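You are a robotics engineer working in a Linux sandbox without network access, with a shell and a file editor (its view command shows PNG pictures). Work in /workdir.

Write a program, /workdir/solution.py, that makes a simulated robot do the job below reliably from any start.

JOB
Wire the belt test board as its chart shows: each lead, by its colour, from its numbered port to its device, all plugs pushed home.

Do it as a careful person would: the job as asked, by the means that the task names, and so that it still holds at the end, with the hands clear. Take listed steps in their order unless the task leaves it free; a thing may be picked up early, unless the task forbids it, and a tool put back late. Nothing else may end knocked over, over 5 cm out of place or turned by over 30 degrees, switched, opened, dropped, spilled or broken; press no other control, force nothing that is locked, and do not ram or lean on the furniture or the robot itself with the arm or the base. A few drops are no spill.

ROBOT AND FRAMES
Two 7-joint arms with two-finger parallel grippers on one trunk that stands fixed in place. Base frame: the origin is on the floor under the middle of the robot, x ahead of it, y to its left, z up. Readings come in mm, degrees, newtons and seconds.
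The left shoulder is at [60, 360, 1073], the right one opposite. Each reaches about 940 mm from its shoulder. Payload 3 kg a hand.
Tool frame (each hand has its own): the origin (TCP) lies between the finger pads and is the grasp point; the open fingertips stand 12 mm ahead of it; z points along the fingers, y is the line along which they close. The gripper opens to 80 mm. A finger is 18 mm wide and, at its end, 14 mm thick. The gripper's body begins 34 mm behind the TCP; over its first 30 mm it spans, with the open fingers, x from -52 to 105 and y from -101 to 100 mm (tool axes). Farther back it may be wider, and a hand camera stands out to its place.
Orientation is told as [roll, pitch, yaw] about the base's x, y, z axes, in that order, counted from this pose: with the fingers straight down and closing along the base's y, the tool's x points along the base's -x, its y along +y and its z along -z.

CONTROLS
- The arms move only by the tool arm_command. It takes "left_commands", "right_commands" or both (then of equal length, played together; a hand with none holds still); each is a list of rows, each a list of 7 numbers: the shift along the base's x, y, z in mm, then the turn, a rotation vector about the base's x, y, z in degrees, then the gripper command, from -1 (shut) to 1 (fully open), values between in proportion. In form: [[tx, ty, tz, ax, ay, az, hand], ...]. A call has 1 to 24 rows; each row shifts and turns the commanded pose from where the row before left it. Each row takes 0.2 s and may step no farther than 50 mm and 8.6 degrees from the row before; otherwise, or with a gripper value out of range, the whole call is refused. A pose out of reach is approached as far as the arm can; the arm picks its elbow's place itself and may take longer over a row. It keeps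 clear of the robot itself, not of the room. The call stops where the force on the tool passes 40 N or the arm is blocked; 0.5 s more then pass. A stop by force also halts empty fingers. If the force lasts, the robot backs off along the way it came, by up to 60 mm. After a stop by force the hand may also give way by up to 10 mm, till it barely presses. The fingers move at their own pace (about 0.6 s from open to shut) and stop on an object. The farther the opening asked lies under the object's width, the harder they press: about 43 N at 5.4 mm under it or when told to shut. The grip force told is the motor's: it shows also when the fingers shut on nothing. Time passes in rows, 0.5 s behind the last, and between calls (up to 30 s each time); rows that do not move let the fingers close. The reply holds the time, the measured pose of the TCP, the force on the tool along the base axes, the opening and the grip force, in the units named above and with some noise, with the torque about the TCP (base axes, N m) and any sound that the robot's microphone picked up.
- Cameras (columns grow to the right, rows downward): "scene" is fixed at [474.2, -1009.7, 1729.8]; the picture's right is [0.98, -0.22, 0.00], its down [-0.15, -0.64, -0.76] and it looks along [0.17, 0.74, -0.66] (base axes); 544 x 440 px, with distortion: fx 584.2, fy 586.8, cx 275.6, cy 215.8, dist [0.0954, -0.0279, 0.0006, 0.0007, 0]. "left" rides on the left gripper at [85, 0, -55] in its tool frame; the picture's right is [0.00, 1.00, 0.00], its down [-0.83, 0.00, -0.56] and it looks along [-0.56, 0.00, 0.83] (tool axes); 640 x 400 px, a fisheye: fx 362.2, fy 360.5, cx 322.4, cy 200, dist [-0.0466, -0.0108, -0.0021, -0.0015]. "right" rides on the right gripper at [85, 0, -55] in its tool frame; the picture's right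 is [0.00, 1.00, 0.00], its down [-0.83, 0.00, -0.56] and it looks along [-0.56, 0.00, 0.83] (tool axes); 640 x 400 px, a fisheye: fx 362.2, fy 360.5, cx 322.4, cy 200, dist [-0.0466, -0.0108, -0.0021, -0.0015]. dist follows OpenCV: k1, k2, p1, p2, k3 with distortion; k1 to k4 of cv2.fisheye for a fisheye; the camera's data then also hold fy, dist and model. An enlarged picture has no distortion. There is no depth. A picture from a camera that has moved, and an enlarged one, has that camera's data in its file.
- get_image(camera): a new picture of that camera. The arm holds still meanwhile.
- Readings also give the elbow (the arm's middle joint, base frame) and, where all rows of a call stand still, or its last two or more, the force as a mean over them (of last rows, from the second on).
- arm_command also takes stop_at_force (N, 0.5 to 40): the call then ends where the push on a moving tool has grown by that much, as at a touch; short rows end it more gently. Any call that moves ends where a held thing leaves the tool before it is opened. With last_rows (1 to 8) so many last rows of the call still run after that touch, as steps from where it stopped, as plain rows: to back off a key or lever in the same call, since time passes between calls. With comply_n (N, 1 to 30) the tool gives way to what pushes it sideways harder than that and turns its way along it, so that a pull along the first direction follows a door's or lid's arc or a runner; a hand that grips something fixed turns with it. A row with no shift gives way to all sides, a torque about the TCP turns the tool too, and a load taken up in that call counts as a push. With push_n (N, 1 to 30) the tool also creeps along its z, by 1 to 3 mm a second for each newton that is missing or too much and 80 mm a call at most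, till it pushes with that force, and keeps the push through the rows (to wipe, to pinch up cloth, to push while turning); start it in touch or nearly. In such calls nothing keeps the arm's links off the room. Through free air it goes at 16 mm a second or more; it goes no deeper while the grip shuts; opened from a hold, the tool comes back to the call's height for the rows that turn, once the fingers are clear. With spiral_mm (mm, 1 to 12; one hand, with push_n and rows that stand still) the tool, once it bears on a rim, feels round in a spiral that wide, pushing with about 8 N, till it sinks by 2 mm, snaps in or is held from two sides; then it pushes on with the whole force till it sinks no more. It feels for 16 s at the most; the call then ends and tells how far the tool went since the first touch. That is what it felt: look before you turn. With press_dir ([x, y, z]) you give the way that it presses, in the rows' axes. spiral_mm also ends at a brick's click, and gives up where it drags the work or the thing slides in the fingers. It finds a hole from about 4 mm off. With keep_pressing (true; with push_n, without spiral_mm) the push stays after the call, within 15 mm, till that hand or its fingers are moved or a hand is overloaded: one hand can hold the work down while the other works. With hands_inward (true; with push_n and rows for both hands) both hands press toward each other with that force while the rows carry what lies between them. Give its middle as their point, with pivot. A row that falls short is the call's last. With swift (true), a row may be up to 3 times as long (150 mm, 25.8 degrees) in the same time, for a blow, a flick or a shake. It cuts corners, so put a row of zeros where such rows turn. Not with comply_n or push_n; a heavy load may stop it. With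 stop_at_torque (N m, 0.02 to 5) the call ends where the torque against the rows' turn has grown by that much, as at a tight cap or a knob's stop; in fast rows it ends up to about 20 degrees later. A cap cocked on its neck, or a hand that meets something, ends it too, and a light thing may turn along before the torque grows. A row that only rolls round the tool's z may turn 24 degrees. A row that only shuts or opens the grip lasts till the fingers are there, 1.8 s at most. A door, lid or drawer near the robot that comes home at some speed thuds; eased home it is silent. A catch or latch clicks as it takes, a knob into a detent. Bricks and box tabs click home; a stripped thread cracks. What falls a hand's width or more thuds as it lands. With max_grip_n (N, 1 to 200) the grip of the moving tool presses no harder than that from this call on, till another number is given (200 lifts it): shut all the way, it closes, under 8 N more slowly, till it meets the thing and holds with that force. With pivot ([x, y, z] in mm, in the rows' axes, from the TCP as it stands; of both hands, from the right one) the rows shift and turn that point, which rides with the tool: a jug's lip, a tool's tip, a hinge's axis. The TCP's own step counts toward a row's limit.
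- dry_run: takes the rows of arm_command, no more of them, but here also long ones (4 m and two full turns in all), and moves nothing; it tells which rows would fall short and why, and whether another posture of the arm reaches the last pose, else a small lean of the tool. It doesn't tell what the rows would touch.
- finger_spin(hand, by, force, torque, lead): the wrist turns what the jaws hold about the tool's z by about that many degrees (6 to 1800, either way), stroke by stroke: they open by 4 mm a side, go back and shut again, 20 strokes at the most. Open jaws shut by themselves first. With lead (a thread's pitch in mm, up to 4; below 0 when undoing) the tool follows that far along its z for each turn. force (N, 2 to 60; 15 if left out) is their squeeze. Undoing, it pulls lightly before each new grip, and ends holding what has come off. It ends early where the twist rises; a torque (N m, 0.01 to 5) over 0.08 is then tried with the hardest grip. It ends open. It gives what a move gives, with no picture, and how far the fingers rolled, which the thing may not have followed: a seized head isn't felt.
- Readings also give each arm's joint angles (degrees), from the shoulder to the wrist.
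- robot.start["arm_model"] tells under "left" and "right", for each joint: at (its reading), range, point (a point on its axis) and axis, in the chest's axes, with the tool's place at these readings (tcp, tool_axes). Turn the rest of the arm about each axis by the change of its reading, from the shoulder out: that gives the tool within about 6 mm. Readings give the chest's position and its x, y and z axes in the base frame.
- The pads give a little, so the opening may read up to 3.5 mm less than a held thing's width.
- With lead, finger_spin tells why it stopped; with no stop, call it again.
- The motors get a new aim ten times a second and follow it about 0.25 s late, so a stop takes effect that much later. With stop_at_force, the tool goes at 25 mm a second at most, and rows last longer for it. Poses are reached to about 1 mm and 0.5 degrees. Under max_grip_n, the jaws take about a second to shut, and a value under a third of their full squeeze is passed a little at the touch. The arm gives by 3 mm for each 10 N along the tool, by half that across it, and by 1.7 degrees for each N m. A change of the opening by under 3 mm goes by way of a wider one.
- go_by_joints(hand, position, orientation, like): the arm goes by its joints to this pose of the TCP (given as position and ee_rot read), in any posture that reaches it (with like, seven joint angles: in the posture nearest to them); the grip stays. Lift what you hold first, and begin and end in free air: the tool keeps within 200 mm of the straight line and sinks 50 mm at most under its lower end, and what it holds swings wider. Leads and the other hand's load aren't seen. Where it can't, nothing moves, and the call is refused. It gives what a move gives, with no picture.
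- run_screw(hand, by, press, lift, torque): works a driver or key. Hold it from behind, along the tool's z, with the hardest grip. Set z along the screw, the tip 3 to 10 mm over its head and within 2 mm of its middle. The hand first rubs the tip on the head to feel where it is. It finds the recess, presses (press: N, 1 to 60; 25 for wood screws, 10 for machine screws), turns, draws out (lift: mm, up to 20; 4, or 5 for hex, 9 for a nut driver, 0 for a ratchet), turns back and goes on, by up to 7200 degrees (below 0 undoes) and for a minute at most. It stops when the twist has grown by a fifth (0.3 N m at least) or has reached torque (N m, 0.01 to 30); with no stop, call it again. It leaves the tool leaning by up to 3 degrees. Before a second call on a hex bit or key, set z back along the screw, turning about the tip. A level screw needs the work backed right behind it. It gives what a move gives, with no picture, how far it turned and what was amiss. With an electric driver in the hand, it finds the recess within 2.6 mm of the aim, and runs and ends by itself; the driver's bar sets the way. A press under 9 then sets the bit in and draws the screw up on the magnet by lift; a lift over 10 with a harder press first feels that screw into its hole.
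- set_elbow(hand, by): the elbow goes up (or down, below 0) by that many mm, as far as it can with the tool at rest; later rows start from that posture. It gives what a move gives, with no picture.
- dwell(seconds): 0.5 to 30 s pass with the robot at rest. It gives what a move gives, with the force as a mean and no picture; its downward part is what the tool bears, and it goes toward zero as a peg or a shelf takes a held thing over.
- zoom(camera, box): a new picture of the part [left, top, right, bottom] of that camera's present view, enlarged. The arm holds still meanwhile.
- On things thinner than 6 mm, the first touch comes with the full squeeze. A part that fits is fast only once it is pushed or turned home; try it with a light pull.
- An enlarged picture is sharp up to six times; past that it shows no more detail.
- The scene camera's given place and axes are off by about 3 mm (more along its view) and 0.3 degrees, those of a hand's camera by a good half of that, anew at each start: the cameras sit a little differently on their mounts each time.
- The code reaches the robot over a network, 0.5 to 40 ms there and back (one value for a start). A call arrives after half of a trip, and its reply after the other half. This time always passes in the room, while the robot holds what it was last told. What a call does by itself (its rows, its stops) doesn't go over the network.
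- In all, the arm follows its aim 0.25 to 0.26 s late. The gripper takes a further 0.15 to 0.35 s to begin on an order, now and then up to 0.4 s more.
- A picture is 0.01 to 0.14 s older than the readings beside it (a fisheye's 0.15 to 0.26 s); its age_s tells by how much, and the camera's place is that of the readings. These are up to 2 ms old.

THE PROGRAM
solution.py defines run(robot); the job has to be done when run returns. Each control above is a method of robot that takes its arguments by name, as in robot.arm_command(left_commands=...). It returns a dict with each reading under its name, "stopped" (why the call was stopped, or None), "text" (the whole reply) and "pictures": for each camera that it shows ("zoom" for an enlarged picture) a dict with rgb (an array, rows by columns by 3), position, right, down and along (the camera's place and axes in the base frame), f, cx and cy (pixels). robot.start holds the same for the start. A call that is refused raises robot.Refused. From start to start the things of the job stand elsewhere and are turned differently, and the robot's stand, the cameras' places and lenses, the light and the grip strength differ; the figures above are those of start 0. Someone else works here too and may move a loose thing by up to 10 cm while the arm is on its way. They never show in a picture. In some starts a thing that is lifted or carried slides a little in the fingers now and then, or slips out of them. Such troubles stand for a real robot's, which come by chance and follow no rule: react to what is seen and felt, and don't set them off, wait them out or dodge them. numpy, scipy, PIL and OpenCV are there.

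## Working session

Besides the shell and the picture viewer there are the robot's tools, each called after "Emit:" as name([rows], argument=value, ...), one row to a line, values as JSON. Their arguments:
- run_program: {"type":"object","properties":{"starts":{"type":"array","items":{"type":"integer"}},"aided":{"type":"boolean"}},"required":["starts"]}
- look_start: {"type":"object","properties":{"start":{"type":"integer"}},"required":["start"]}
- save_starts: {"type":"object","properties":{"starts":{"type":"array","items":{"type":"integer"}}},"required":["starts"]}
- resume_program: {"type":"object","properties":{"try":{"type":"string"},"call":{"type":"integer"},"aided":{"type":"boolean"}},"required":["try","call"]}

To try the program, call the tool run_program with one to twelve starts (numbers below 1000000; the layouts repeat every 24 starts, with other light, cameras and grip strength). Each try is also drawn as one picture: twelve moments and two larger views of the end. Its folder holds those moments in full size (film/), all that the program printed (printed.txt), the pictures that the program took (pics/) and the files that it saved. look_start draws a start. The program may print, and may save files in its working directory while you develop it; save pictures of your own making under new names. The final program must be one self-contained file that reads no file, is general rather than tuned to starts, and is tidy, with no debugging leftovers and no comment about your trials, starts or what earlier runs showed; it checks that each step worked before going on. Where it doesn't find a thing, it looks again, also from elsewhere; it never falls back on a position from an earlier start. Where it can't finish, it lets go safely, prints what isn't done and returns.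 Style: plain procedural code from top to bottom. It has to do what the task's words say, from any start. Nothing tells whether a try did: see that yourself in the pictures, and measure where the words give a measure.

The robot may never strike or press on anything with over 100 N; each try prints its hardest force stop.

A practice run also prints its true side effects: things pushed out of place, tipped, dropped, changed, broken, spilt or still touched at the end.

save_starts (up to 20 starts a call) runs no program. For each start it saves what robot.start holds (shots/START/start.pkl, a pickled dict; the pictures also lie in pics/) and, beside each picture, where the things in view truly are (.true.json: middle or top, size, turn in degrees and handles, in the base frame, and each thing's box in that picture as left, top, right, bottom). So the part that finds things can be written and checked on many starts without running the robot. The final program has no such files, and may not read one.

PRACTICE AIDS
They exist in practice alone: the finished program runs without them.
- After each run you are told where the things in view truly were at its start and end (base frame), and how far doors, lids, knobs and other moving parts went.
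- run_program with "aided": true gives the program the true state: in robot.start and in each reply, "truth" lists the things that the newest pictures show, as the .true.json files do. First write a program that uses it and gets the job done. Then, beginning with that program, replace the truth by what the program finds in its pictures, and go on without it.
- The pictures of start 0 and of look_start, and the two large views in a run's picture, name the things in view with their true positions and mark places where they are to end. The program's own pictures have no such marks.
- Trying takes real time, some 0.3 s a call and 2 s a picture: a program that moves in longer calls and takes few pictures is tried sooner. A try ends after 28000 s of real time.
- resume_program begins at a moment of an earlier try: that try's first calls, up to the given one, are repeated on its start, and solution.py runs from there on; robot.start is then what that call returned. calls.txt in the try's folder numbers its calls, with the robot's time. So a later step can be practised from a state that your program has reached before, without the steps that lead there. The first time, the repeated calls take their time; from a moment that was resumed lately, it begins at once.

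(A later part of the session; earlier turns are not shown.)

```bash
cd /workdir; cat src/e_plan.py
```

```text
# ---------------------------------------------------------------- where a hand can go

def wound_yaw(job, hand, places, yaws):
    """The yaws, counted on so that the wrist is nearest to the middle of its range."""
    middle = bearing(job, hand, places)[0] + SIDE[hand] * np.mean(WRIST_RANGE)
    return middle + wrap(yaws - middle)


def within_reach(job, hand, places, yaws, lean=LEAN, roll=0.0):
    """Whether the arm can take these poses in its ordinary posture."""
    ahead, aside, up = tool_axes(0.0, lean, roll)[:, 2]
    fingers = ahead * heading(yaws) + aside * heading(yaws + 90) + [0, 0, up]
    out = places - to_board(job, SHOULDER * [1, SIDE[hand], 1])
    wrist = out - 207 * fingers - 88 * unit(out - fingers * (out * fingers).sum(-1, keepdims=True))
    twist = SIDE[hand] * (wound_yaw(job, hand, places, yaws) - bearing(job, hand, places)[0])
    return (np.linalg.norm(wrist, axis=-1) < ARM_LENGTH) & (twist > WRIST_RANGE[0]) & (twist < WRIST_RANGE[1])


def socket_roll(job, hand, socket):
    """The roll toward its own shoulder that lets a hand reach a socket on the robot's other side."""
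    across = -SIDE[hand] * (job.origin[1] + socket)
    return -SIDE[hand] * float(np.clip((across - 45) / 4.5, 0, 12))


def serves(job, hand, socket, lean=LEAN + 6):
    """Whether the hand can push a plug home in that socket."""
    place = np.array([SEATED_X - 4, socket, SOCKET_Z + 6])
    return within_reach(job, hand, place, 0.0, lean, socket_roll(job, hand, socket))


def server(job, socket):
    """The hand whose shoulder is nearer to a socket."""
    return min(HANDS, key=lambda hand: bearing(job, hand, np.array([0.0, socket, 0]))[1])


def hand_points(places, yaws, widths):
    """Points on the underside of the hand at these poses and openings."""
    parts = [(*patch([-13, 13], np.linspace(-90, 90, 13)), 33), (*patch([-20, 0, 20], [-105, -92, 92, 105]), 45),
             (*patch([30, 52], [-14, 0, 14]), 45), (*patch([-70, -88, -105], [-22, 0, 22]), 42),
             (*patch([-9, 9], [-27, 27]), 25), (*patch([-9, 9], [-15.5, -1, 1, 15.5]), -12)]
    ahead, aside = (np.concatenate([part[k] for part in parts]).astype(float) for k in (0, 1))
    up = np.concatenate([np.full(len(part[0]), float(part[2])) for part in parts])
    aside = aside + np.sign(aside) * (up < 30) * np.reshape(widths, (-1, 1)) / 2
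    cos, sin = np.cos(np.radians(LEAN)), np.sin(np.radians(LEAN))
    return spread(places, yaws, ahead * cos - up * sin, aside) + np.outer(ahead * sin + up * cos, [0, 0, 1])


def is_clear(job, places, yaws, widths=30.0):
    """Whether the hand keeps off the board, the plugs in it and the cable right behind them."""
    x, y, z = np.moveaxis(hand_points(places, yaws, widths), -1, 0)
    beyond = past_sockets(job, y)
    clash = (beyond < 55) & ((x > 25) | (x > -5) & (z < BOX_HEIGHT)) | (beyond < PLATE_RIM) & (x > -11) & (z < 8)
    clash |= (y > HAND_ROOM[1]) | (y < -HAND_ROOM[-1])
    behind = np.clip(-50 - x, 0, None)
    low = (behind < 40) & (z < SOCKET_Z + PLUG_RADIUS + 4 - 0.7 * behind)
    for _, socket in seated_plugs(job):
        clash |= low & (np.abs(y - socket) < PLUG_RADIUS + 6 + 0.4 * behind)
    return ~clash.any(1)


# ---------------------------------------------------------------- choosing a grasp

def plug_map(plugs):
    """Where these plugs lie, their bare ends included."""
    filled = np.zeros(MAP.shape[:2], bool)
    for plug in plugs:
        for along, radius in (((-24.0, PLUG_TIP - PIN_LENGTH), PLUG_RADIUS), ((0.0, PLUG_TIP), 4.0)):
            shape = patch(np.arange(*along, 0.5), np.arange(-radius, radius, 0.5))
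            filled[cell(spread(plug.place, plug.yaw, *shape))] = True
    return filled


def clutter_map(job, masks, plugs):
    """What lies on the bench: 1 for the cable of a loose lead, 3 for plugs and for finished leads."""
    cables = np.max([mask * (1 if open_sockets(job, colour) else 3) for colour, mask in masks.items()], 0)
    return np.where(plug_map(plugs), np.float32(3), cables)


def holds(plug, errand):
    """Where to hold a plug's body or cable for an errand: places, directions, distances back from its middle, doubts.

    The doubt is high where the plug is unclear, or where the cable may be two strands."""
    if errand.kind == "wire":
        back = GRIP_BACK + np.array([0.0, 4, -4])
        doubt = 70 * max(0.75 - plug.score, 0)
        return plug.place - back[:, None] * heading(plug.yaw), np.full(3, plug.yaw), back, np.full(3, doubt)
    found = np.zeros((0, 6))
    points, distance = MAP[np.isfinite(plug.distance)], plug.distance[np.isfinite(plug.distance)]
    for along in range(125, 256, 10) if errand.kind == "pull" else range(38, 147, 9):
        ring = points[np.abs(distance - along) < 1.5]
        while len(ring):
            here = np.linalg.norm(ring - ring[0], axis=1) < 7
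            away = np.linalg.norm(points - ring[here].mean(0), axis=1)
            near = (away < 11) & (np.abs(distance - along) < 14)
            ring = ring[~here]
            if 50 < near.sum() < 185:
                offsets = points[near] - points[near].mean(0)
                line = np.linalg.svd(offsets, full_matrices=False)[2][0]
                line *= -np.sign((offsets @ line) @ distance[near]) or 1
                bulk = ((away < 20) & (distance > 22)).sum()
                found = np.vstack([found, [*points[near].mean(0), direction(line), along, bulk]])
    doubt = 8 * np.clip(found[:, 5] / np.percentile([*found[:, 5], 260], 25) - 1.2, 0, None)
    return found[:, :3], found[:, 3], found[:, 4], doubt


def grasps(job, masks, plugs, plug, errand):
    """Ways to take hold of a plug or its cable, with what they cost in risk, as a record of arrays."""
    clutter = clutter_map(job, masks, plugs)
    places, lines, back, doubt = holds(plug, errand)
    on_body = errand.kind == "wire"
    k, flip, skew, shift = (grid.ravel() for grid in np.meshgrid(
        np.arange(len(back)), [0] if on_body else [0, 180],
        [0, 15, -15, 30, -30, 43, -43] + [57, -57] * (not on_body), [0, 3, -3, 8, -8, 17, -17]))
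    radius = PLUG_RADIUS if on_body else CABLE_RADIUS + 0.8
    width = 2 * (10 * np.tan(np.radians(np.abs(skew))) + radius / np.cos(np.radians(skew)) + 4 + np.abs(shift))
    k, flip, skew, shift, width = (a[width <= 80] for a in (k, flip, skew, shift, width))
    yaw = lines[k] + flip + skew
    place = places[k] + shift[:, None] * heading(yaw + 90) + [0, 0, GRASP_Z]

    ahead, aside = patch(np.arange(-10.0, 11, 2.5), np.arange(-1.0, 17, 2.5))
    under = sum(clutter[cell(spread(place, yaw, ahead, side * (aside + width[:, None] / 2)))].sum(1)
                for side in (1, -1))
    ahead, aside = patch(np.arange(-9.0, 10, 3), np.linspace(-0.5, 0.5, 21))
    points = spread(place, yaw, ahead, aside * width[:, None])
    between = cell(points)
    own = np.abs(ndimage.minimum_filter(plug.distance, 5)[between] - back[k, None]) < 25 + np.abs(skew[:, None]) / 2
    own &= np.abs(((points - places[k, None]) * heading(lines[k, None] + 90)).sum(-1)) < radius + 5
    own |= on_body & ndimage.maximum_filter(plug_map([plug]), 3)[between]
    own &= ~plug_map([other for other in plugs if other is not plug])[between]
    caught = (clutter[between] * ~own).sum(1) * width / 40
    cost = doubt[k] + 0.22 * under + 0.6 * caught + (skew / 25) ** 2 + np.abs(shift) / 9
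    cost += np.clip(-place[:, 0] - (BENCH_DEPTH - 15), 0, None) / (1 if on_body else 12)
    cost += NO_WAY * ~is_clear(job, place, yaw, width)
    for miss in job.misses:
        if miss.plug.colour == plug.colour:
            apart = np.linalg.norm(place - miss.place, axis=1)
            cost += 2.0 * ((np.abs(wrap(yaw - miss.yaw)) < 25) & (apart < 14))
            cost += 2.5 * ((apart < 35) & (on_body == miss.on_body))
    return Record(place=place, yaw=yaw, flip=flip, skew=skew, width=width, back=back[k], cost=cost)


def pull_facing(plugs, plug, places, yaws, side):
    """The hand's yaw at the end of a pull to that side, with the lead's plugs trailing straight behind it."""
    trailing = np.mean([other.place for other in plugs if other.colour == plug.colour], 0) - places
    return yaws + wrap(-90.0 * side - direction(trailing))


def best_grasp(job, masks, plugs, plug, ways, errand, hand):
    """The hand's cheapest grasp for an errand. A direct grasp takes a plug to its socket without laying it down."""
    yaw = wound_yaw(job, hand, ways.place, ways.yaw)
    line = yaw - ways.flip - ways.skew
    cost = ways.cost + NO_WAY * ~within_reach(job, hand, ways.place, yaw)
    if errand.kind == "pull":
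        facing = pull_facing(plugs, plug, ways.place, yaw, errand.side)
        cost += np.abs(ways.back - HALF_LEAD) / 30 + np.clip(np.abs(facing) - 95, 0, None) / 5
        cost += np.abs(facing - ways.skew) / 30
    elif errand.kind == "shift":
        cost += ways.back / 60 + ways.flip / 180 + np.abs(wrap(line - plug.yaw)) / 25
        cost += sum(3.0 * (np.abs(ways.back - back) < 22) for back in job.shifts[plug.colour])
    else:
        cost += np.abs(ways.back - GRIP_BACK) / 5 + np.clip(np.abs(yaw) - 110, 0, None) / 40
    options = []
    for back in np.unique(ways.back[cost < NO_WAY]):
        k = np.where(ways.back == back, cost, np.inf).argmin()
        grasp = Record(cost=cost[k], plug=plug, errand=errand, hand=hand, on_body=errand.kind == "wire",
                       direct=errand.kind == "wire" and serves(job, hand, errand.socket), place=ways.place[k],
                       yaw=yaw[k], line=line[k], skew=ways.skew[k], width=ways.width[k], back=back)
        if errand.kind == "shift":
            grasp.target = shift_target(job, masks, plugs, grasp)
            grasp.cost += grasp.target.cost
        options.append((grasp, 0))
    return cheapest(options) or Record(cost=NO_WAY)


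# ---------------------------------------------------------------- choosing where things go

def crowding(job, masks, plugs, colour, spots, yaws, blur=10):
    """The cost of laying a plug at these spots, from the other leads that lie there."""
    clutter = clutter_map(job, {**masks, colour: 0 * masks[colour]}, [plug for plug in plugs if plug.colour != colour])
    around = spread(spots, yaws, *patch([-18.0, 4.0], [-20.0, 0, 20]))
    return 45 * cv2.GaussianBlur(clutter, (0, 0), blur)[cell(around)].mean(1)


def used_before(job, colour, spots):
    """How often a plug of that lead has been laid near these spots."""
    return sum(np.linalg.norm(spots - place, axis=1) < 35 for own, place in job.laid if own == colour)


def ready_pose(job, hand, socket):
    """Where and how the hand waits with a plug for that socket."""
    return np.array([-68.0, socket, CARRY_Z]), 0.0, LEAN, socket_roll(job, hand, socket)


def needs_tow(job, plugs, plug, socket):
    """Whether the lead's other plug has to be laid elsewhere when this one goes to a socket."""
    return not job.plugged[plug.colour] and not any(
        other.colour == plug.colour and abs(other.place[1] - plug.place[1]) > 200
        and abs(plug.place[1] - socket) < 170 and 230 < abs(other.place[1] - socket) < 410 for other in plugs)


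def edge_risks(job, masks, plugs, colour, socket):
    """Whether a lead hangs over an edge or may catch on one, and the place before the bench where it comes free."""
    own = np.vstack([MAP[masks[colour] > 0.5], [0.0, socket, 0.0]])
    inside = np.minimum(own[:, 0] + BENCH_DEPTH + 1, own[:, 1] + BENCH_SIDE)
    outside = [-BENCH_DEPTH - 60.0, np.clip(own[inside.argmin(), 1], 15 - BENCH_SIDE, HAND_ROOM[1] - 130), 130.0]
    missing = sum(plug.colour == colour and plug.score > 0.6 for plug in plugs) < len(open_sockets(job, colour))
    return Record(overhanging=missing and inside.min() < 4, may_snag=own[:, 1].min() < 4 - BENCH_SIDE,
                  outside=np.array(outside))


def can_hoist(job, hand, tops):
    """Whether the hand can hold a lead up at these places."""
    return (within_reach(job, hand, tops, 0.0, TOW_LEAN)
            & (tops[:, 1] < HAND_ROOM[1] - 110) & (tops[:, 1] > 70 - BENCH_SIDE))


def tow_plan(job, masks, plugs, colour, bend, hand, socket):
    """How to tow a lead to a socket so that its other plug comes to lie well: that plug's spot, the hand's top place.

    The lead folds most readily to the side to which it bends of itself. Its other plug touches down under the top
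    place, where it could sweep a loose lead off the bench."""
    risks = edge_risks(job, masks, plugs, colour, socket)
    span, side = patch(np.arange(220.0, 411, 10), [1, -1])
    spot = np.array([REST_X, socket, GRASP_Z]) + np.outer(side * span, [0, 1, 0])
    top = np.array([TOW_X - 12 * risks.may_snag, socket, TOW_Z]) + np.outer(side * span, [0, 1.17, 0])
    cost = np.clip(330 - span, 0, None) / 25 + np.abs(span - 340) / 80 + 2.0 * (side != bend)
    cost += 0.6 * crowding(job, masks, plugs, colour, spot, 60.0 * side, 22) + 2.0 * used_before(job, colour, spot)
    loose = np.max([masks[other] * (other != colour and not job.plugged[other]) for other in COLOURS], 0)
    swept = spread(top * [0, 1, 0], 0.0, *patch([REST_X - 25], [-45.0, 0, 45]))
    cost += 20 * cv2.GaussianBlur(loose, (0, 0), 25)[cell(swept)].max(1)
    cost += NO_WAY * ~(can_hoist(job, hand, top) & within_reach(job, hand, *ready_pose(job, hand, socket)))
    k = cost.argmin()
    return Record(cost=cost[k], spot=spot[k], top=top[k], risks=risks)


def taut_top(spots, yaws):
    """From where a hoisted lead is laid out straight, for its held plug to end at these spots."""
    return np.array([TAUT_X, 0, TOW_Z]) + (spots - TAUT_SPAN * heading(yaws)) * [0, 1, 0]


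def shift_target(job, masks, plugs, grasp):
    """Where to take a pinched cable so that its plug swings away from the lead's other plug and lies free."""
    plug, hand = grasp.plug, grasp.hand
    turn, skew = patch(np.outer([1, -1], np.arange(8.0, 33, 4)), [grasp.skew, 0, 25, -25, 45, -45])
    spot = at_height(plug.place, GRASP_Z) + HALF_LEAD * (heading(plug.yaw + turn) - heading(plug.yaw))
    swing = heading(grasp.line + turn * (1 + grasp.back / 160)) - heading(grasp.line)
    place, yaw = grasp.place + (HALF_LEAD - grasp.back) * swing, grasp.yaw - grasp.skew + turn + skew
    mate = next((other.place for other in plugs if other.colour == plug.colour and other is not plug),
                plug.place + 30 * plug.side * heading(plug.yaw + 90))
    across = turn * ((mate - plug.place) @ heading(plug.yaw + 90)) > 0
    cost = np.abs(np.abs(turn) - 12) / 16 + np.abs(skew) / 40 + 4.0 * across
    cost += np.clip(60 - np.linalg.norm((spot - mate)[:, :2], axis=1), 0, None) / 6
    cost += 0.5 * crowding(job, masks, plugs, plug.colour, spot, plug.yaw + turn)
    cost += sum(1.5 * ~is_clear(job, spot, plug.yaw + turn + error) for error in (-30, 0, 30))
    cost += 2.0 * used_before(job, plug.colour, spot)
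    good = (np.minimum(spot[:, 0], place[:, 0]) > 45 - BENCH_DEPTH) & (spot[:, 0] < -25)
    good &= (np.abs(spot[:, 1]) < BENCH_SIDE - 45) & within_reach(job, hand, place, yaw)
    good &= is_clear(job, place, yaw) & is_clear(job, (grasp.place + place) / 2, (grasp.yaw + yaw) / 2)
    good &= np.abs(wound_yaw(job, hand, place, yaw) - yaw) < 1
    cost += NO_WAY * ~good
    k = cost.argmin()
    return Record(cost=cost[k], spot=spot[k], place=place[k], yaw=yaw[k], lift=16.0 + 20 * across[k])


def relay_spot(job, masks, plugs, hand, colour, socket):
    """Where the hand can lay a plug so that it can be taken to its socket: its place and yaw, or None.

    A begun lead has to stay slack. One that is loose at both ends has to lie straight along the bench."""
    x, y, yaw = (grid.ravel() for grid in np.meshgrid(
        np.arange(-208.0, -111, 12), np.arange(-432.0, 433, 16), np.arange(-105.0, 106, 15)))
    spot = np.stack([x, y, np.full_like(x, GRASP_Z)], -1)
    inward = np.array([10.0, 0, 0])
    takers = [taker for taker in HANDS if serves(job, taker, socket) and abs(socket_roll(job, taker, socket)) < 8]
    stray = 15.0 if job.plugged[colour] else 0.0
    good = within_reach(job, hand, spot, yaw)
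    good &= np.any([within_reach(job, taker, spot + inward, yaw - stray)
                    & within_reach(job, taker, spot + inward, yaw + stray) for taker in takers], 0)
    if not job.plugged[colour]:
        good &= (np.abs(yaw) == 90) & (x > -190) & can_hoist(job, hand, taut_top(spot, yaw))
    good[good] = is_clear(job, spot[good], yaw[good])
    if not good.any():
        return None
    spot, yaw = spot[good], yaw[good]
    cost = np.abs(spot[:, 0] + 165) / 40 + np.abs(spot[:, 1] - socket) / 300
    cost += sum(2.0 * ~is_clear(job, spot + inward, yaw + turn) for turn in (-20, 20))
    cost += np.max([crowding(job, masks, plugs, colour, spot - slid * heading(yaw), yaw) for slid in (0, 12, 24)], 0)
    cost += 2.0 * used_before(job, colour, spot)
    hinge = spot - HALF_LEAD * heading(yaw)
    for seat in job.plugged[colour]:
        span = np.hypot(hinge[:, 0] + 50, hinge[:, 1] - seat)
        cost += np.clip(np.abs(hinge[:, 0] + 150) - 75, 0, None) / 15
        cost += np.clip(span - 190, 0, None) / 15 + np.clip(150 - span, 0, None) / 60
        cost += np.clip(1.5 - np.abs(spot[:, 1] - seat) / 50, 0, None)
    return spot[cost.argmin()], yaw[cost.argmin()]


def pull_target(job, masks, plugs, grasp):
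    """Where to take a pinched cable so that its lead lies straight in a free lane at the side: lane, place, yaw."""
    plug, side = grasp.plug, grasp.errand.side
    own = np.array([other.place for other in plugs if other.colour == plug.colour])
    others = all_but(masks, plug.colour) * (side * MAP[..., 1] > grasp.errand.limit - 30)
    taken = [job.lanes[colour][-1:] for colour in COLOURS if colour != plug.colour and not job.plugged[colour]]
    lane = min(PULL_LANES, key=lambda x: (others * np.exp(-((MAP[..., 0] - x) / 45) ** 2)).sum() / 6
               + abs(x - own[:, 0].mean()) + 300 * taken.count([x]))
    length = np.linalg.norm(own - grasp.place, axis=1).max()
    out = min(grasp.errand.limit + PULL_LANES[lane] + length, HAND_ROOM[side] - 110)
    aside = np.clip(plug.place[0] - own[:, 0].mean(), -22, 22) * (grasp.back < HALF_LEAD - 25)
    return lane, np.array([lane + aside, side * out, DRAG_Z]), pull_facing(plugs, plug, grasp.place, grasp.yaw, side)


# ---------------------------------------------------------------- choosing what to do

def loop_limit(job, colour, side):
    """How far to that side the lead's loop claims the bench once it is plugged in."""
    return max(side * y for y in job.wiring[colour]) + 45


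def pull_errand(job, colour, side):
    """The errand to pull a lead to its side, past the loops of as many others as there is room for."""
    limits = [loop_limit(job, other, side) for other in COLOURS if other != colour and open_sockets(job, other)]
    limits = [limit for limit in limits if limit + HALF_LEAD + 140 < HAND_ROOM[side]]
    return Record(kind="pull", side=side, limit=max(limits)) if limits and len(job.lanes[colour]) < 3 else None


def leads_in_way(job, masks, colour):
    """The untouched leads on which this one's loop would come to lie, each with the errand that clears it or None."""
    y = MAP[0, :, 1]
    claimed = (y < loop_limit(job, colour, 1) - 15) & (-y < loop_limit(job, colour, -1) - 15)
    found = {}
    for other in COLOURS:
        amount = (masks[other] > 0.5).sum(0)
        if other != colour and not job.plugged[other] and amount[claimed].sum() > 60:
            middle = y @ amount / amount.sum()
            errand = abs(middle) > 170 and pull_errand(job, other, int(np.sign(middle)))
            found[other] = errand if errand and errand.limit >= loop_limit(job, colour, errand.side) else None
    return found


def lead_cost(job, masks, plugs, colour):
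    """How unwise it is to wire this lead next. A begun lead comes first; then one that lies on top and in front."""
    cost = 2.0 * sum(miss.plug.colour == colour for miss in job.misses)
    if job.plugged[colour]:
        return cost - 60
    cost += 3.0 * min(times_covered(masks[colour]), 3) - 10.0 * (colour in [own for own, _ in job.laid[-1:]])
    cost += np.mean([plug.place[0] for plug in plugs if plug.colour == colour]) / 50
    return cost + sum(4 if errand else 30 for errand in leads_in_way(job, masks, colour).values())


def cheapest(options):
    """Of grasps, each with an extra cost, the cheapest that is possible, or None."""
    options = [(grasp.cost + extra, grasp) for grasp, extra in options if grasp.cost + extra < NO_WAY]
    return min(options, key=lambda option: option[0])[1] if options else None


def pull_grasp(job, masks, plugs, colour):
    """The grasp that clears another lead out of this one's way, or None."""
    errands = leads_in_way(job, masks, colour)
    options = []
    for plug in plugs:
        errand = errands.get(plug.colour)
        if errand:
            hand = "left" if errand.side > 0 else "right"
            ways = grasps(job, masks, plugs, plug, errand)
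            options.append((best_grasp(job, masks, plugs, plug, ways, errand, hand),
                            4 * times_covered(masks[plug.colour]) - errand.side * plug.hinge[1] / 100))
    return cheapest(options)


def wiring_grasp(job, masks, plugs, colour):
    """The grasp that best brings one of this lead's plugs toward one of its sockets, or None.

    A lead that is loose at both ends might slide off the bench, so it is seldom laid down on the way."""
    options = []
    for plug in (plug for plug in plugs if plug.colour == colour):
        ways = grasps(job, masks, plugs, plug, Record(kind="wire"))
        for socket, hand in product(open_sockets(job, colour), HANDS):
            grasp = best_grasp(job, masks, plugs, plug, ways, Record(kind="wire", socket=socket), hand)
            if grasp.cost >= NO_WAY:
                continue
            extra = abs(socket_roll(job, hand, socket)) / 6 if grasp.direct else RELAY_COST
            if not (grasp.direct or job.plugged[colour]):
                extra += 15 if relay_spot(job, masks, plugs, hand, colour, socket) else NO_WAY
            elif needs_tow(job, plugs, plug, socket):
                extra += 3 + tow_plan(job, masks, plugs, colour, plug.side, hand, socket).cost
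            options.append((grasp, extra))
    return cheapest([(grasp, extra) for grasp, extra in options if grasp.cost < WORST_GRASP]) or cheapest(options)


def shift_grasp(job, masks, plugs, colour):
    """The pinch of this lead's cable that best frees one of its plugs, or None."""
    errand = Record(kind="shift")
    options = []
    for plug in (plug for plug in plugs if plug.colour == colour):
        ways = grasps(job, masks, plugs, plug, errand)
        options += [(best_grasp(job, masks, plugs, plug, ways, errand, hand), 0) for hand in HANDS]
    return cheapest(options)


def next_step(job, masks, plugs):
    """The lead to work on now and the grasp to make. Without a grasp, the begun lead has to be laid anew."""
    colours = [colour for colour in COLOURS
               if len(job.plugged[colour]) == 1 or any(plug.colour == colour for plug in plugs)]
    DEBUG("leads", {c[0]: round(float(lead_cost(job, masks, plugs, c)), 1) for c in colours})
    for colour in sorted(colours, key=lambda colour: lead_cost(job, masks, plugs, colour)):
        grasp = wiring_grasp(job, masks, plugs, colour)
        if job.plugged[colour]:
            return colour, grasp if grasp and grasp.cost < WORST_GRASP else None
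        if grasp is None or grasp.cost > FAIR_GRASP:
            options = [(grasp, 0), (shift_grasp(job, masks, plugs, colour), len(job.shifts[colour]) - 2)]
            grasp = cheapest([option for option in options if option[0]])
        grasp = pull_grasp(job, masks, plugs, colour) or grasp
        if grasp:
            return grasp.plug.colour, grasp
    return None, None
```

```bash
cd /workdir; cat src/f_handle.py src/g_run.py; ls runs/052_start173 runs/052_start173/pics | head -70
```

```text
# ---------------------------------------------------------------- handling

def travel(job, hand, place, yaw, lean=LEAN, rest=0):
    """Takes the empty hand to a pose over the bench, rising first where it is low. Returns whether it got there."""
    now, angles = pose(job, hand)
    waypoints = [(at_height(now, LOOK_Z), *angles)] if now[2] < LOOK_Z - 5 else []
    return move(job, hand, waypoints + [(place, yaw, lean)], rest=rest)


def grip_width(job, hand, width):
    """Sets the opening that the next rows ask for."""
    job.grip[hand] = float(np.clip(width / 40.0 - 1.0, -1.0, 1.0))


def set_gap(job, hand, width):
    grip_width(job, hand, width)
    play(job, hand, [np.zeros(6)])


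def holds_plug(job, hand):
    return 11.5 < gap(job, hand) < 16


def look_closer(job, masks, plugs, grasp):
    """Plans the grasp anew from right above it. None if things are no longer as they were seen."""
    hand, plug = grasp.hand, grasp.plug
    if SIDE[hand] * grasp.yaw < -30 and pose(job, hand)[0][2] > 200:
        take_posture(job, hand, 0.7 * grasp.yaw)
    grip_width(job, hand, grasp.width)
    if not travel(job, hand, at_height(grasp.place, LOOK_Z), grasp.yaw, rest=2):
        return None
    offset = (MAP - grasp.place) @ turn_z(grasp.yaw)
    paint(job, masks, hand, look(job, hand), (np.abs(offset[..., 0] - 10) < 80) & (np.abs(offset[..., 1]) < 110))
    plugs[:] = [p for p in plugs if p.colour != plug.colour] + loose_plugs(job, masks, plug.colour)
    same = [p for p in plugs if p.colour == plug.colour and np.linalg.norm(p.place - plug.place) < 40]
    if not same:
        return None
    plug = min(same, key=lambda p: np.linalg.norm(p.place - plug.place))
    ways = grasps(job, masks, plugs, plug, grasp.errand)
    ways.cost += NO_WAY * (np.linalg.norm(ways.place - grasp.place, axis=1) > 45)
    closer = best_grasp(job, masks, plugs, plug, ways, grasp.errand, hand)
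    return closer if closer.cost < grasp.cost + 6 else None


def lower(job, hand, height, creep=2.0):
    """Lowers the hand to a height, creeping the last of the way. Returns whether it touched something before that."""
    drop = pose(job, hand)[0][2] - height - creep
    count = int(max(1, np.ceil(drop / 3.0)))
    steps = [[0, 0, -drop / count, 0, 0, 0]] * count + [[0, 0, -0.4, 0, 0, 0]] * round(creep / 0.4)
    return not play(job, hand, steps, stop_at_force=4.0)


def lower_to_bench(job, hand, clearance):
    """Lowers the fingertips to that clearance over the bench, whose height is felt for where it isn't known.

    Returns how far above the bench they have stayed."""
    if job.touch_z is None:
        touched = lower(job, hand, GRASP_Z - 3, creep=6.0)
        if touched and pose(job, hand)[0][2] < GRASP_Z + 2:
            job.touch_z = pose(job, hand)[0][2]
    else:
        touched = lower(job, hand, job.touch_z + clearance)
    short = pose(job, hand)[0][2] - (job.touch_z or GRASP_Z)
    DEBUG("lowered", round(short, 1), touched, job.touch_z and round(job.touch_z, 1))
    if touched:
        play(job, hand, [[0, 0, clearance - 0.2 + 0.25 * max(force(job, hand)[2], 0), 0, 0, 0]])
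    return short


def take(job, grasp):
    """Goes down on the grasp and shuts the fingers. Returns whether they hold what was meant."""
    hand = grasp.hand
    over = grasp.place + [0, 0, 20]
    grip_width(job, hand, grasp.width)
    if not (move(job, hand, [(at_height(over, LOOK_Z), grasp.yaw, LEAN)])
            and move(job, hand, [(over, grasp.yaw, LEAN)], step=25.0)
            and trim(job, hand, over, grasp.yaw, LEAN, within=0.8)):
        return False
    clearance, highest = (1.4, 7.0) if grasp.on_body else (0.6, 3.5)
    if lower_to_bench(job, hand, clearance) > highest:
        return False
    set_gap(job, hand, 0)
    DEBUG("shut", gap(job, hand), job.reading[hand + "_grip_force"], pose(job, hand)[0].round(1))
    return holds_plug(job, hand) if grasp.on_body else 0.8 < gap(job, hand) < 6


def take_seated(job, hand, socket, short=0.0):
    """Takes hold of a plug that stands in its socket, so far short of home. Returns whether the hand holds it."""
    place = np.array([SEATED_X - GRIP_BACK + 3 - short, socket, SOCKET_Z + GRASP_Z - PLUG_RADIUS])
    park(job, OTHER[hand])
    grip_width(job, hand, 2 * PLUG_RADIUS + 11)
    if not (travel(job, hand, at_height(place, LOOK_Z), 0.0, rest=3)
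            and move(job, hand, [(place + [0, 0, 22], 0.0, LEAN)], step=20.0)
            and trim(job, hand, place + [0, 0, 22], 0.0, LEAN)
            and move(job, hand, [(place, 0.0, LEAN)], step=3.0, stop_at_force=4.0)):
        return False
    set_gap(job, hand, 0)
    return holds_plug(job, hand)


def haul(job, hand, waypoints, step=25.0, **options):
    """Takes what the hand holds through waypoints. Returns whether it came along freely."""
    held = gap(job, hand)
    arrived = move(job, hand, waypoints, step=step, **options)
    DEBUG("carry", arrived, job.reading["stopped"], gap(job, hand), force(job, hand).round(1))
    return arrived and gap(job, hand) > max(0.5 * held, 0.8) and np.linalg.norm(force(job, hand)) < 8


def carry(job, hand, place, yaw, roll=0.0):
    """Takes the held plug along the board to a pose, over the loops of other leads.

    It turns late, so that the lead trails."""
    now, (now_yaw, _, now_roll) = pose(job, hand)
    span = place[1] - now[1]
    height = min(place[2] + abs(span) / 4, PASS_Z)
    late = yaw + np.sign(span) * np.clip(np.sign(span) * (now_yaw - yaw), 0, 70)
    first = np.array([np.clip(now[0], -180, -140), now[1] + np.clip(span / 3, -60, 60), height])
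    last = np.array([min(place[0], -110 - 2 * abs(roll)), place[1] - np.clip(span / 3, -50, 50), height])
    return (haul(job, hand, [(at_height(now, max(now[2], 60)), now_yaw, LEAN, now_roll),
                             (first, (3 * now_yaw + late) / 4, LEAN)])
            and haul(job, hand, [(last, late, LEAN), (place, yaw, LEAN, roll)]))


def hoist_outside(job, hand, top, outside):
    """Lifts a lead in the open before the bench and brings it in over the edge, to a top place."""
    DEBUG("outside", outside.round(), pose(job, hand)[0].round())
    if not haul(job, hand, [(outside, 0.0, LEAN)], step=16.0, stop_at_force=SNAG_FORCE):
        return False
    take_posture(job, hand, 0.0)
    inside = np.array([REST_X, outside[1], TOW_Z + 40])
    return (haul(job, hand, [(at_height(outside, TOW_Z + 45), 0.0, TOW_LEAN)], step=16.0, stop_at_force=SNAG_FORCE)
            and haul(job, hand, [(inside, 0.0, TOW_LEAN), (top, 0.0, TOW_LEAN)], step=12.0, rest=6))


def hoist(job, hand, top, risks):
    """Lifts a lead by the held plug to a top place, where its far plug just touches the bench.

    A lead that hangs over an edge, or catches as it rises, goes round by the outside."""
    now, (yaw, _, _) = pose(job, hand)
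    ways = [at_height(now - back * heading(yaw), HALF_LEAD) for back in (90, 45, 0)]
    ways = [np.array([np.clip(way[0], -170, -110), *way[1:]]) for way in ways]
    way = next((way for way in ways if within_reach(job, hand, way, 0.6 * yaw, 2 * LEAN)), ways[-1])
    rise = [(at_height(now, max(now[2], 60)), yaw, LEAN)] + [(way, 0.6 * yaw, 2 * LEAN)] * (not risks.overhanging)
    guard = {"stop_at_force": SNAG_FORCE} if risks.may_snag else {}
    lifted = (haul(job, hand, rise, step=20.0) and not risks.overhanging
              and haul(job, hand, [(top, 0.0, TOW_LEAN)], step=16.0, rest=4, **guard))
    lifted = lifted or holds_plug(job, hand) and hoist_outside(job, hand, top, risks.outside)
    if lifted and is_twisted(job, hand):
        job.reading = job.robot.set_elbow(hand=hand, by=200)
    return lifted


def tow(job, hand, colour, plan, socket):
    """Hoists a lead and lays it down so that the held plug ends before a socket.

    The far plug is given time to calm down once it leans on the bench, or it might roll away."""
    job.laid.append((colour, plan.spot))
    DEBUG("tow", round(plan.spot[1]), round(plan.cost, 1), plan.risks.overhanging)
    x, span = plan.top[0] + 15, plan.top[1] - socket
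    touchdown = [(np.array([x, socket + 0.85 * span, TOW_Z - 55]), 0.0, TOW_LEAN)]
    fall = [(np.array([x, socket + 0.23 * span, TOW_Z - 12 - 0.6 * abs(span)]), 0.0, (TOW_LEAN + LEAN) / 2),
            ready_pose(job, hand, socket)]
    return (hoist(job, hand, plan.top, plan.risks) and haul(job, hand, touchdown, step=20.0, rest=CALM)
            and haul(job, hand, fall, step=20.0))


def lay_straight(job, hand, risks, spot, yaw):
    """Hoists a lead, feeling for snags, and lays it down taut along the bench till the held plug is over a spot."""
    top, risks.may_snag = taut_top(spot, yaw), True
    fall = [(at_height(top + share * (spot - top), z), turned * yaw, TOW_LEAN + turned * (LEAN - TOW_LEAN))
            for share, z, turned in ((0.42, 0.91 * TOW_Z, 0.45), (0.77, 0.64 * TOW_Z, 0.85), (1.0, CARRY_Z, 1.0))]
    return hoist(job, hand, top, risks) and haul(job, hand, fall, step=16.0)


def release(job, hand):
    """Opens the fingers and rises."""
    if job.grip[hand] < -0.95:
        set_gap(job, hand, max(gap(job, hand) + 12, 26))
    place, angles = pose(job, hand)
    if place[2] < LOOK_Z:
        off = place + tool_axes(angles[0], 0.0, angles[2]) @ [0, 0, -15.0]
        up = at_height(off, LOOK_Z)
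        move(job, hand, [(off, *angles), (up, *angles), (up - [3.0 * abs(angles[2]), 0, 0], *angles[:2])], step=25.0)


def let_go(job, hand):
    """Puts down what the hand holds, well inside the bench, and releases it."""
    place, (yaw, _, _) = pose(job, hand)
    if job.grip[hand] < -0.95 and gap(job, hand) > 0.8 and place[2] > 30:
        spot = np.array([np.clip(place[0], -215, -135 if place[2] > 45 else -40), place[1], place[2]])
        move(job, hand, [(spot, yaw, LEAN), (at_height(spot, min(place[2], 38)), yaw, LEAN)], step=20.0)
        lower(job, hand, GRASP_Z + 3)
    release(job, hand)


def pull_aside(job, masks, plugs, grasp):
    """Drags the lead by the held cable into a lane at the side of the bench, first away from its front edge.

    The hand stays low, since a lifted lead twists and rolls its plugs aside."""
    lane, place, yaw = pull_target(job, masks, plugs, grasp)
    job.lanes[grasp.plug.colour].append(lane)
    up = at_height(grasp.place, DRAG_Z)
    inward = np.clip(min(PULL_LANES) - up[0], 0, None) * np.array([1.0, grasp.errand.side, 0])
    haul(job, grasp.hand, [(up, grasp.yaw, LEAN), (up + inward, grasp.yaw, LEAN), (place, yaw, LEAN)], step=15.0)
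    let_go(job, grasp.hand)


def swing_aside(job, grasp):
    """Swings the half of a lead whose cable the hand holds aside, flat over the bench."""
    target, lift = grasp.target, [0, 0, grasp.target.lift]
    DEBUG("shift", target.spot.round(), target.place.round(), round(target.cost, 1))
    job.shifts[grasp.plug.colour].append(grasp.back)
    job.laid.append((grasp.plug.colour, target.spot))
    haul(job, grasp.hand, [(grasp.place + lift, grasp.yaw, LEAN), (target.place + lift, target.yaw, LEAN)], step=10.0)
    let_go(job, grasp.hand)


def relay(job, masks, plugs, hand, colour, socket):
    """Lays the held plug where it can be taken to its socket. Returns whether there was such a place."""
    target = gap(job, hand) > 0.8 and relay_spot(job, masks, plugs, hand, colour, socket)
    DEBUG("spot", target and (target[0].round(), target[1]))
    if target:
        spot, yaw = target
        job.laid.append((colour, spot))
        if (carry(job, hand, at_height(spot, CARRY_Z), yaw) if job.plugged[colour]
                else lay_straight(job, hand, edge_risks(job, masks, plugs, colour, socket), spot, yaw)):
            haul(job, hand, [(spot + [0, 0, 20], yaw, LEAN)], step=18.0)
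    let_go(job, hand)
    return bool(target)


def push(job, hand, spiral):
    """Pushes toward the board, feeling round for the hole. Returns whether a plug was heard to snap in."""
    ahead = turn_z(job.board_yaw)[:, 0].tolist()
    play(job, hand, [np.zeros(6)] * 3, push_n=PUSH_FORCE, press_dir=ahead, spiral_mm=spiral)
    return "snap" in job.reading["text"] or "click" in job.reading["text"]


def push_home(job, hand, mouth, lean, roll):
    """Pushes the held plug in; with the hand at mouth, its tip is at the hole. Returns whether it is home."""
    before = mouth - [5.0, 0, 0]
    way = [(place, 0.0, lean, roll) for place in (at_height(before - [4.0, 0, 0], CARRY_Z - 8), before)]
    if not (move(job, hand, way, step=12.0) and trim(job, hand, *way[-1])):
        return False
    snapped = push(job, hand, 4.0)
    DEBUG("push", (pose(job, hand)[0] - mouth).round(1), force(job, hand).round(1), job.reading["stopped"], snapped)
    return snapped and (pose(job, hand)[0] - mouth)[0] > PIN_LENGTH - 3


def plug_in(job, hand, colour, socket):
    """Pushes the plug that the hand holds before a socket home and lets go. Returns whether it is home."""
    leans = np.array([lean for lean in LEAN + np.arange(-13.0, 15) if serves(job, hand, socket, lean)])
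    ready = ready_pose(job, hand, socket)
    roll = ready[-1]
    for _ in range(3):
        held = move(job, hand, [ready], step=20.0, rest=SETTLE) and held_plug(job, hand, colour)
        if not held:
            break
        place, angles = pose(job, hand)
        middle, axis = held
        level = angles[1] + np.degrees(np.arcsin(axis @ tool_axes(0.0, 0.0, roll)[:, 2]))
        lean = leans[np.abs(leans - level).argmin()]
        reach = tool_axes(0.0, lean, roll) @ tool_axes(*angles).T @ (middle + PLUG_TIP * axis - place)
        if abs(lean - level) > 8 or reach[0] < PIN_LENGTH + 11:
            break
        if push_home(job, hand, np.array([0.0, socket, SOCKET_Z]) - reach, lean, roll):
            job.plugged[colour].append(socket)
            release(job, hand)
            return True
        place, angles = pose(job, hand)
        drawn = np.array([-reach[0] - 8, place[1], place[2]])
        move(job, hand, [(drawn, *angles), (at_height(drawn, CARRY_Z - 8), *angles)], step=5.0)
    return False


def push_again(job, socket, short):
    """Takes a plug that stands short of home in its socket and pushes it in."""
    hand = server(job, socket)
    if take_seated(job, hand, socket, short):
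        push(job, hand, 1.0)
        DEBUG("again", pose(job, hand)[0].round(1), force(job, hand).round(1), job.reading["stopped"])
    release(job, hand)


def lay_anew(job, masks, plugs, colour):
    """Draws a begun lead's plug out again, tows the lead so that its other plug lies better, and plugs it back in."""
    socket = job.plugged[colour][0]
    hand = server(job, socket)
    plan = tow_plan(job, masks, plugs, colour, job.bends[colour], hand, socket)
    job.misses = [miss for miss in job.misses if miss.plug.colour != colour]
    if not take_seated(job, hand, socket):
        release(job, hand)
        return
    job.plugged[colour].clear()
    drawn = pose(job, hand)[0] - [PIN_LENGTH + 25, 0, 0]
    if not (haul(job, hand, [(drawn, 0.0, LEAN)], step=4.0) and tow(job, hand, colour, plan, socket)
            and plug_in(job, hand, colour, socket)):
        relay(job, masks, plugs, hand, colour, socket)


# ---------------------------------------------------------------- the job

def deliver(job, masks, plugs, grasp):
    """Takes the held plug to its socket and plugs it in, or else lays it down for a better grasp."""
    hand, plug, socket = grasp.hand, grasp.plug, grasp.errand.socket
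    if grasp.direct and needs_tow(job, plugs, plug, socket):
        job.bends[plug.colour] = plug.side
        arrived = tow(job, hand, plug.colour, tow_plan(job, masks, plugs, plug.colour, plug.side, hand, socket), socket)
    else:
        place, yaw, _, roll = ready_pose(job, hand, socket)
        arrived = grasp.direct and carry(job, hand, place, yaw, roll)
    if arrived and plug_in(job, hand, plug.colour, socket):
        return
    if not relay(job, masks, plugs, hand, plug.colour, socket):
        job.misses.append(grasp)


def handle(job, masks, plugs, planned):
    """Makes a planned grasp and does its errand."""
    hand, errand = planned.hand, planned.errand
    park(job, OTHER[hand])
    grasp = look_closer(job, masks, plugs, planned)
    DEBUG("closer", plan=(job, masks, plugs, grasp))
    if grasp is None or not take(job, grasp):
        job.misses.append(grasp or planned)
        job.touch_z = None
        release(job, hand)
    elif errand.kind == "pull":
        pull_aside(job, masks, plugs, grasp)
    elif errand.kind == "shift":
        swing_aside(job, grasp)
    else:
        deliver(job, masks, plugs, grasp)


def all_home(job):
    """Looks closely at each plug and pushes in any that stands out. Returns whether all were home."""
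    home = True
    for colour, socket in seated_plugs(job):
        short = short_of_home(job, colour, socket)
        if short is None:
            job.plugged[colour].remove(socket)
        elif short > HOME_WITHIN:
            push_again(job, socket, short)
        home &= short is not None and short <= HOME_WITHIN
    return home


def wire(job):
    """Handles one plug after another till all are home."""
    hand, looks = "right", 0
    for _ in range(MOST_TURNS):
        if not any(open_sockets(job, colour) for colour in COLOURS):
            if all_home(job):
                return
            continue
        masks = survey(job, hand, SURVEY_SHIFTS[looks])
        plugs = [plug for colour in COLOURS for plug in loose_plugs(job, masks, colour)]
        colour, grasp = next_step(job, masks, plugs)
        DEBUG("plan", plan=(job, masks, plugs, grasp))
        if grasp:
            hand, looks = grasp.hand, 0
            handle(job, masks, plugs, grasp)
        elif colour and looks:
            looks = 0
            DEBUG("anew", colour)
            lay_anew(job, masks, plugs, colour)
        elif looks + 1 < len(SURVEY_SHIFTS):
            looks += 1
        else:
            raise GiveUp("no loose plug could be found and reached")
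    raise GiveUp("not all plugs could be brought home")


def run(robot):
    job = new_job(robot)
    try:
        park(job, "right")
        locate_board(job)
        study_board(job)
        wire(job)
        print("All leads are wired as the chart shows, and all plugs were seen to be home.")
    except (GiveUp, robot.Refused) as trouble:
        print("Stopped:", trouble)
        for colour in COLOURS:
            if len(job.plugged[colour]) < 2:
                print(f"Not done: {2 - len(job.plugged[colour])} of the {colour} lead's plugs.")
    for hand in HANDS:
        let_go(job, hand)
        park(job, hand)
    DEBUG("end", job.reading["t"])
runs/052_start173:
calls.txt
closer01.pkl
closer01.png
closer02.pkl
closer02.png
closer03.pkl
closer03.png
closer06.pkl
closer06.png
closer07.pkl
closer07.png
closer08.pkl
closer08.png
closer09.pkl
closer09.png
closer10.pkl
closer10.png
closer11.pkl
closer11.png
closer12.pkl
closer12.png
closer13.pkl
closer13.png
closer14.pkl
closer14.png
closer15.pkl
closer15.png
closer16.pkl
closer16.png
film
film.png
fit03_01.png
fit05_02.png
fit06_03.png
fit08_04.png
fit10_05.png
fit11_06.png
fit13_07.png
fit14_08.png
fit16_09.png
log.txt
pics
plan01.pkl
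plan01.png
plan02.pkl
plan02.png
plan03.pkl
plan03.png
plan04.pkl
plan04.png
plan05.pkl
plan05.png
plan06.pkl
plan06.png
plan07.pkl
plan07.png
plan08.pkl
plan08.png
plan09.pkl
plan09.png
plan10.pkl
plan10.png
plan11.pkl
plan11.png
plan12.pkl
plan12.png
plan13.pkl
plan13.png
plan14.pkl
```

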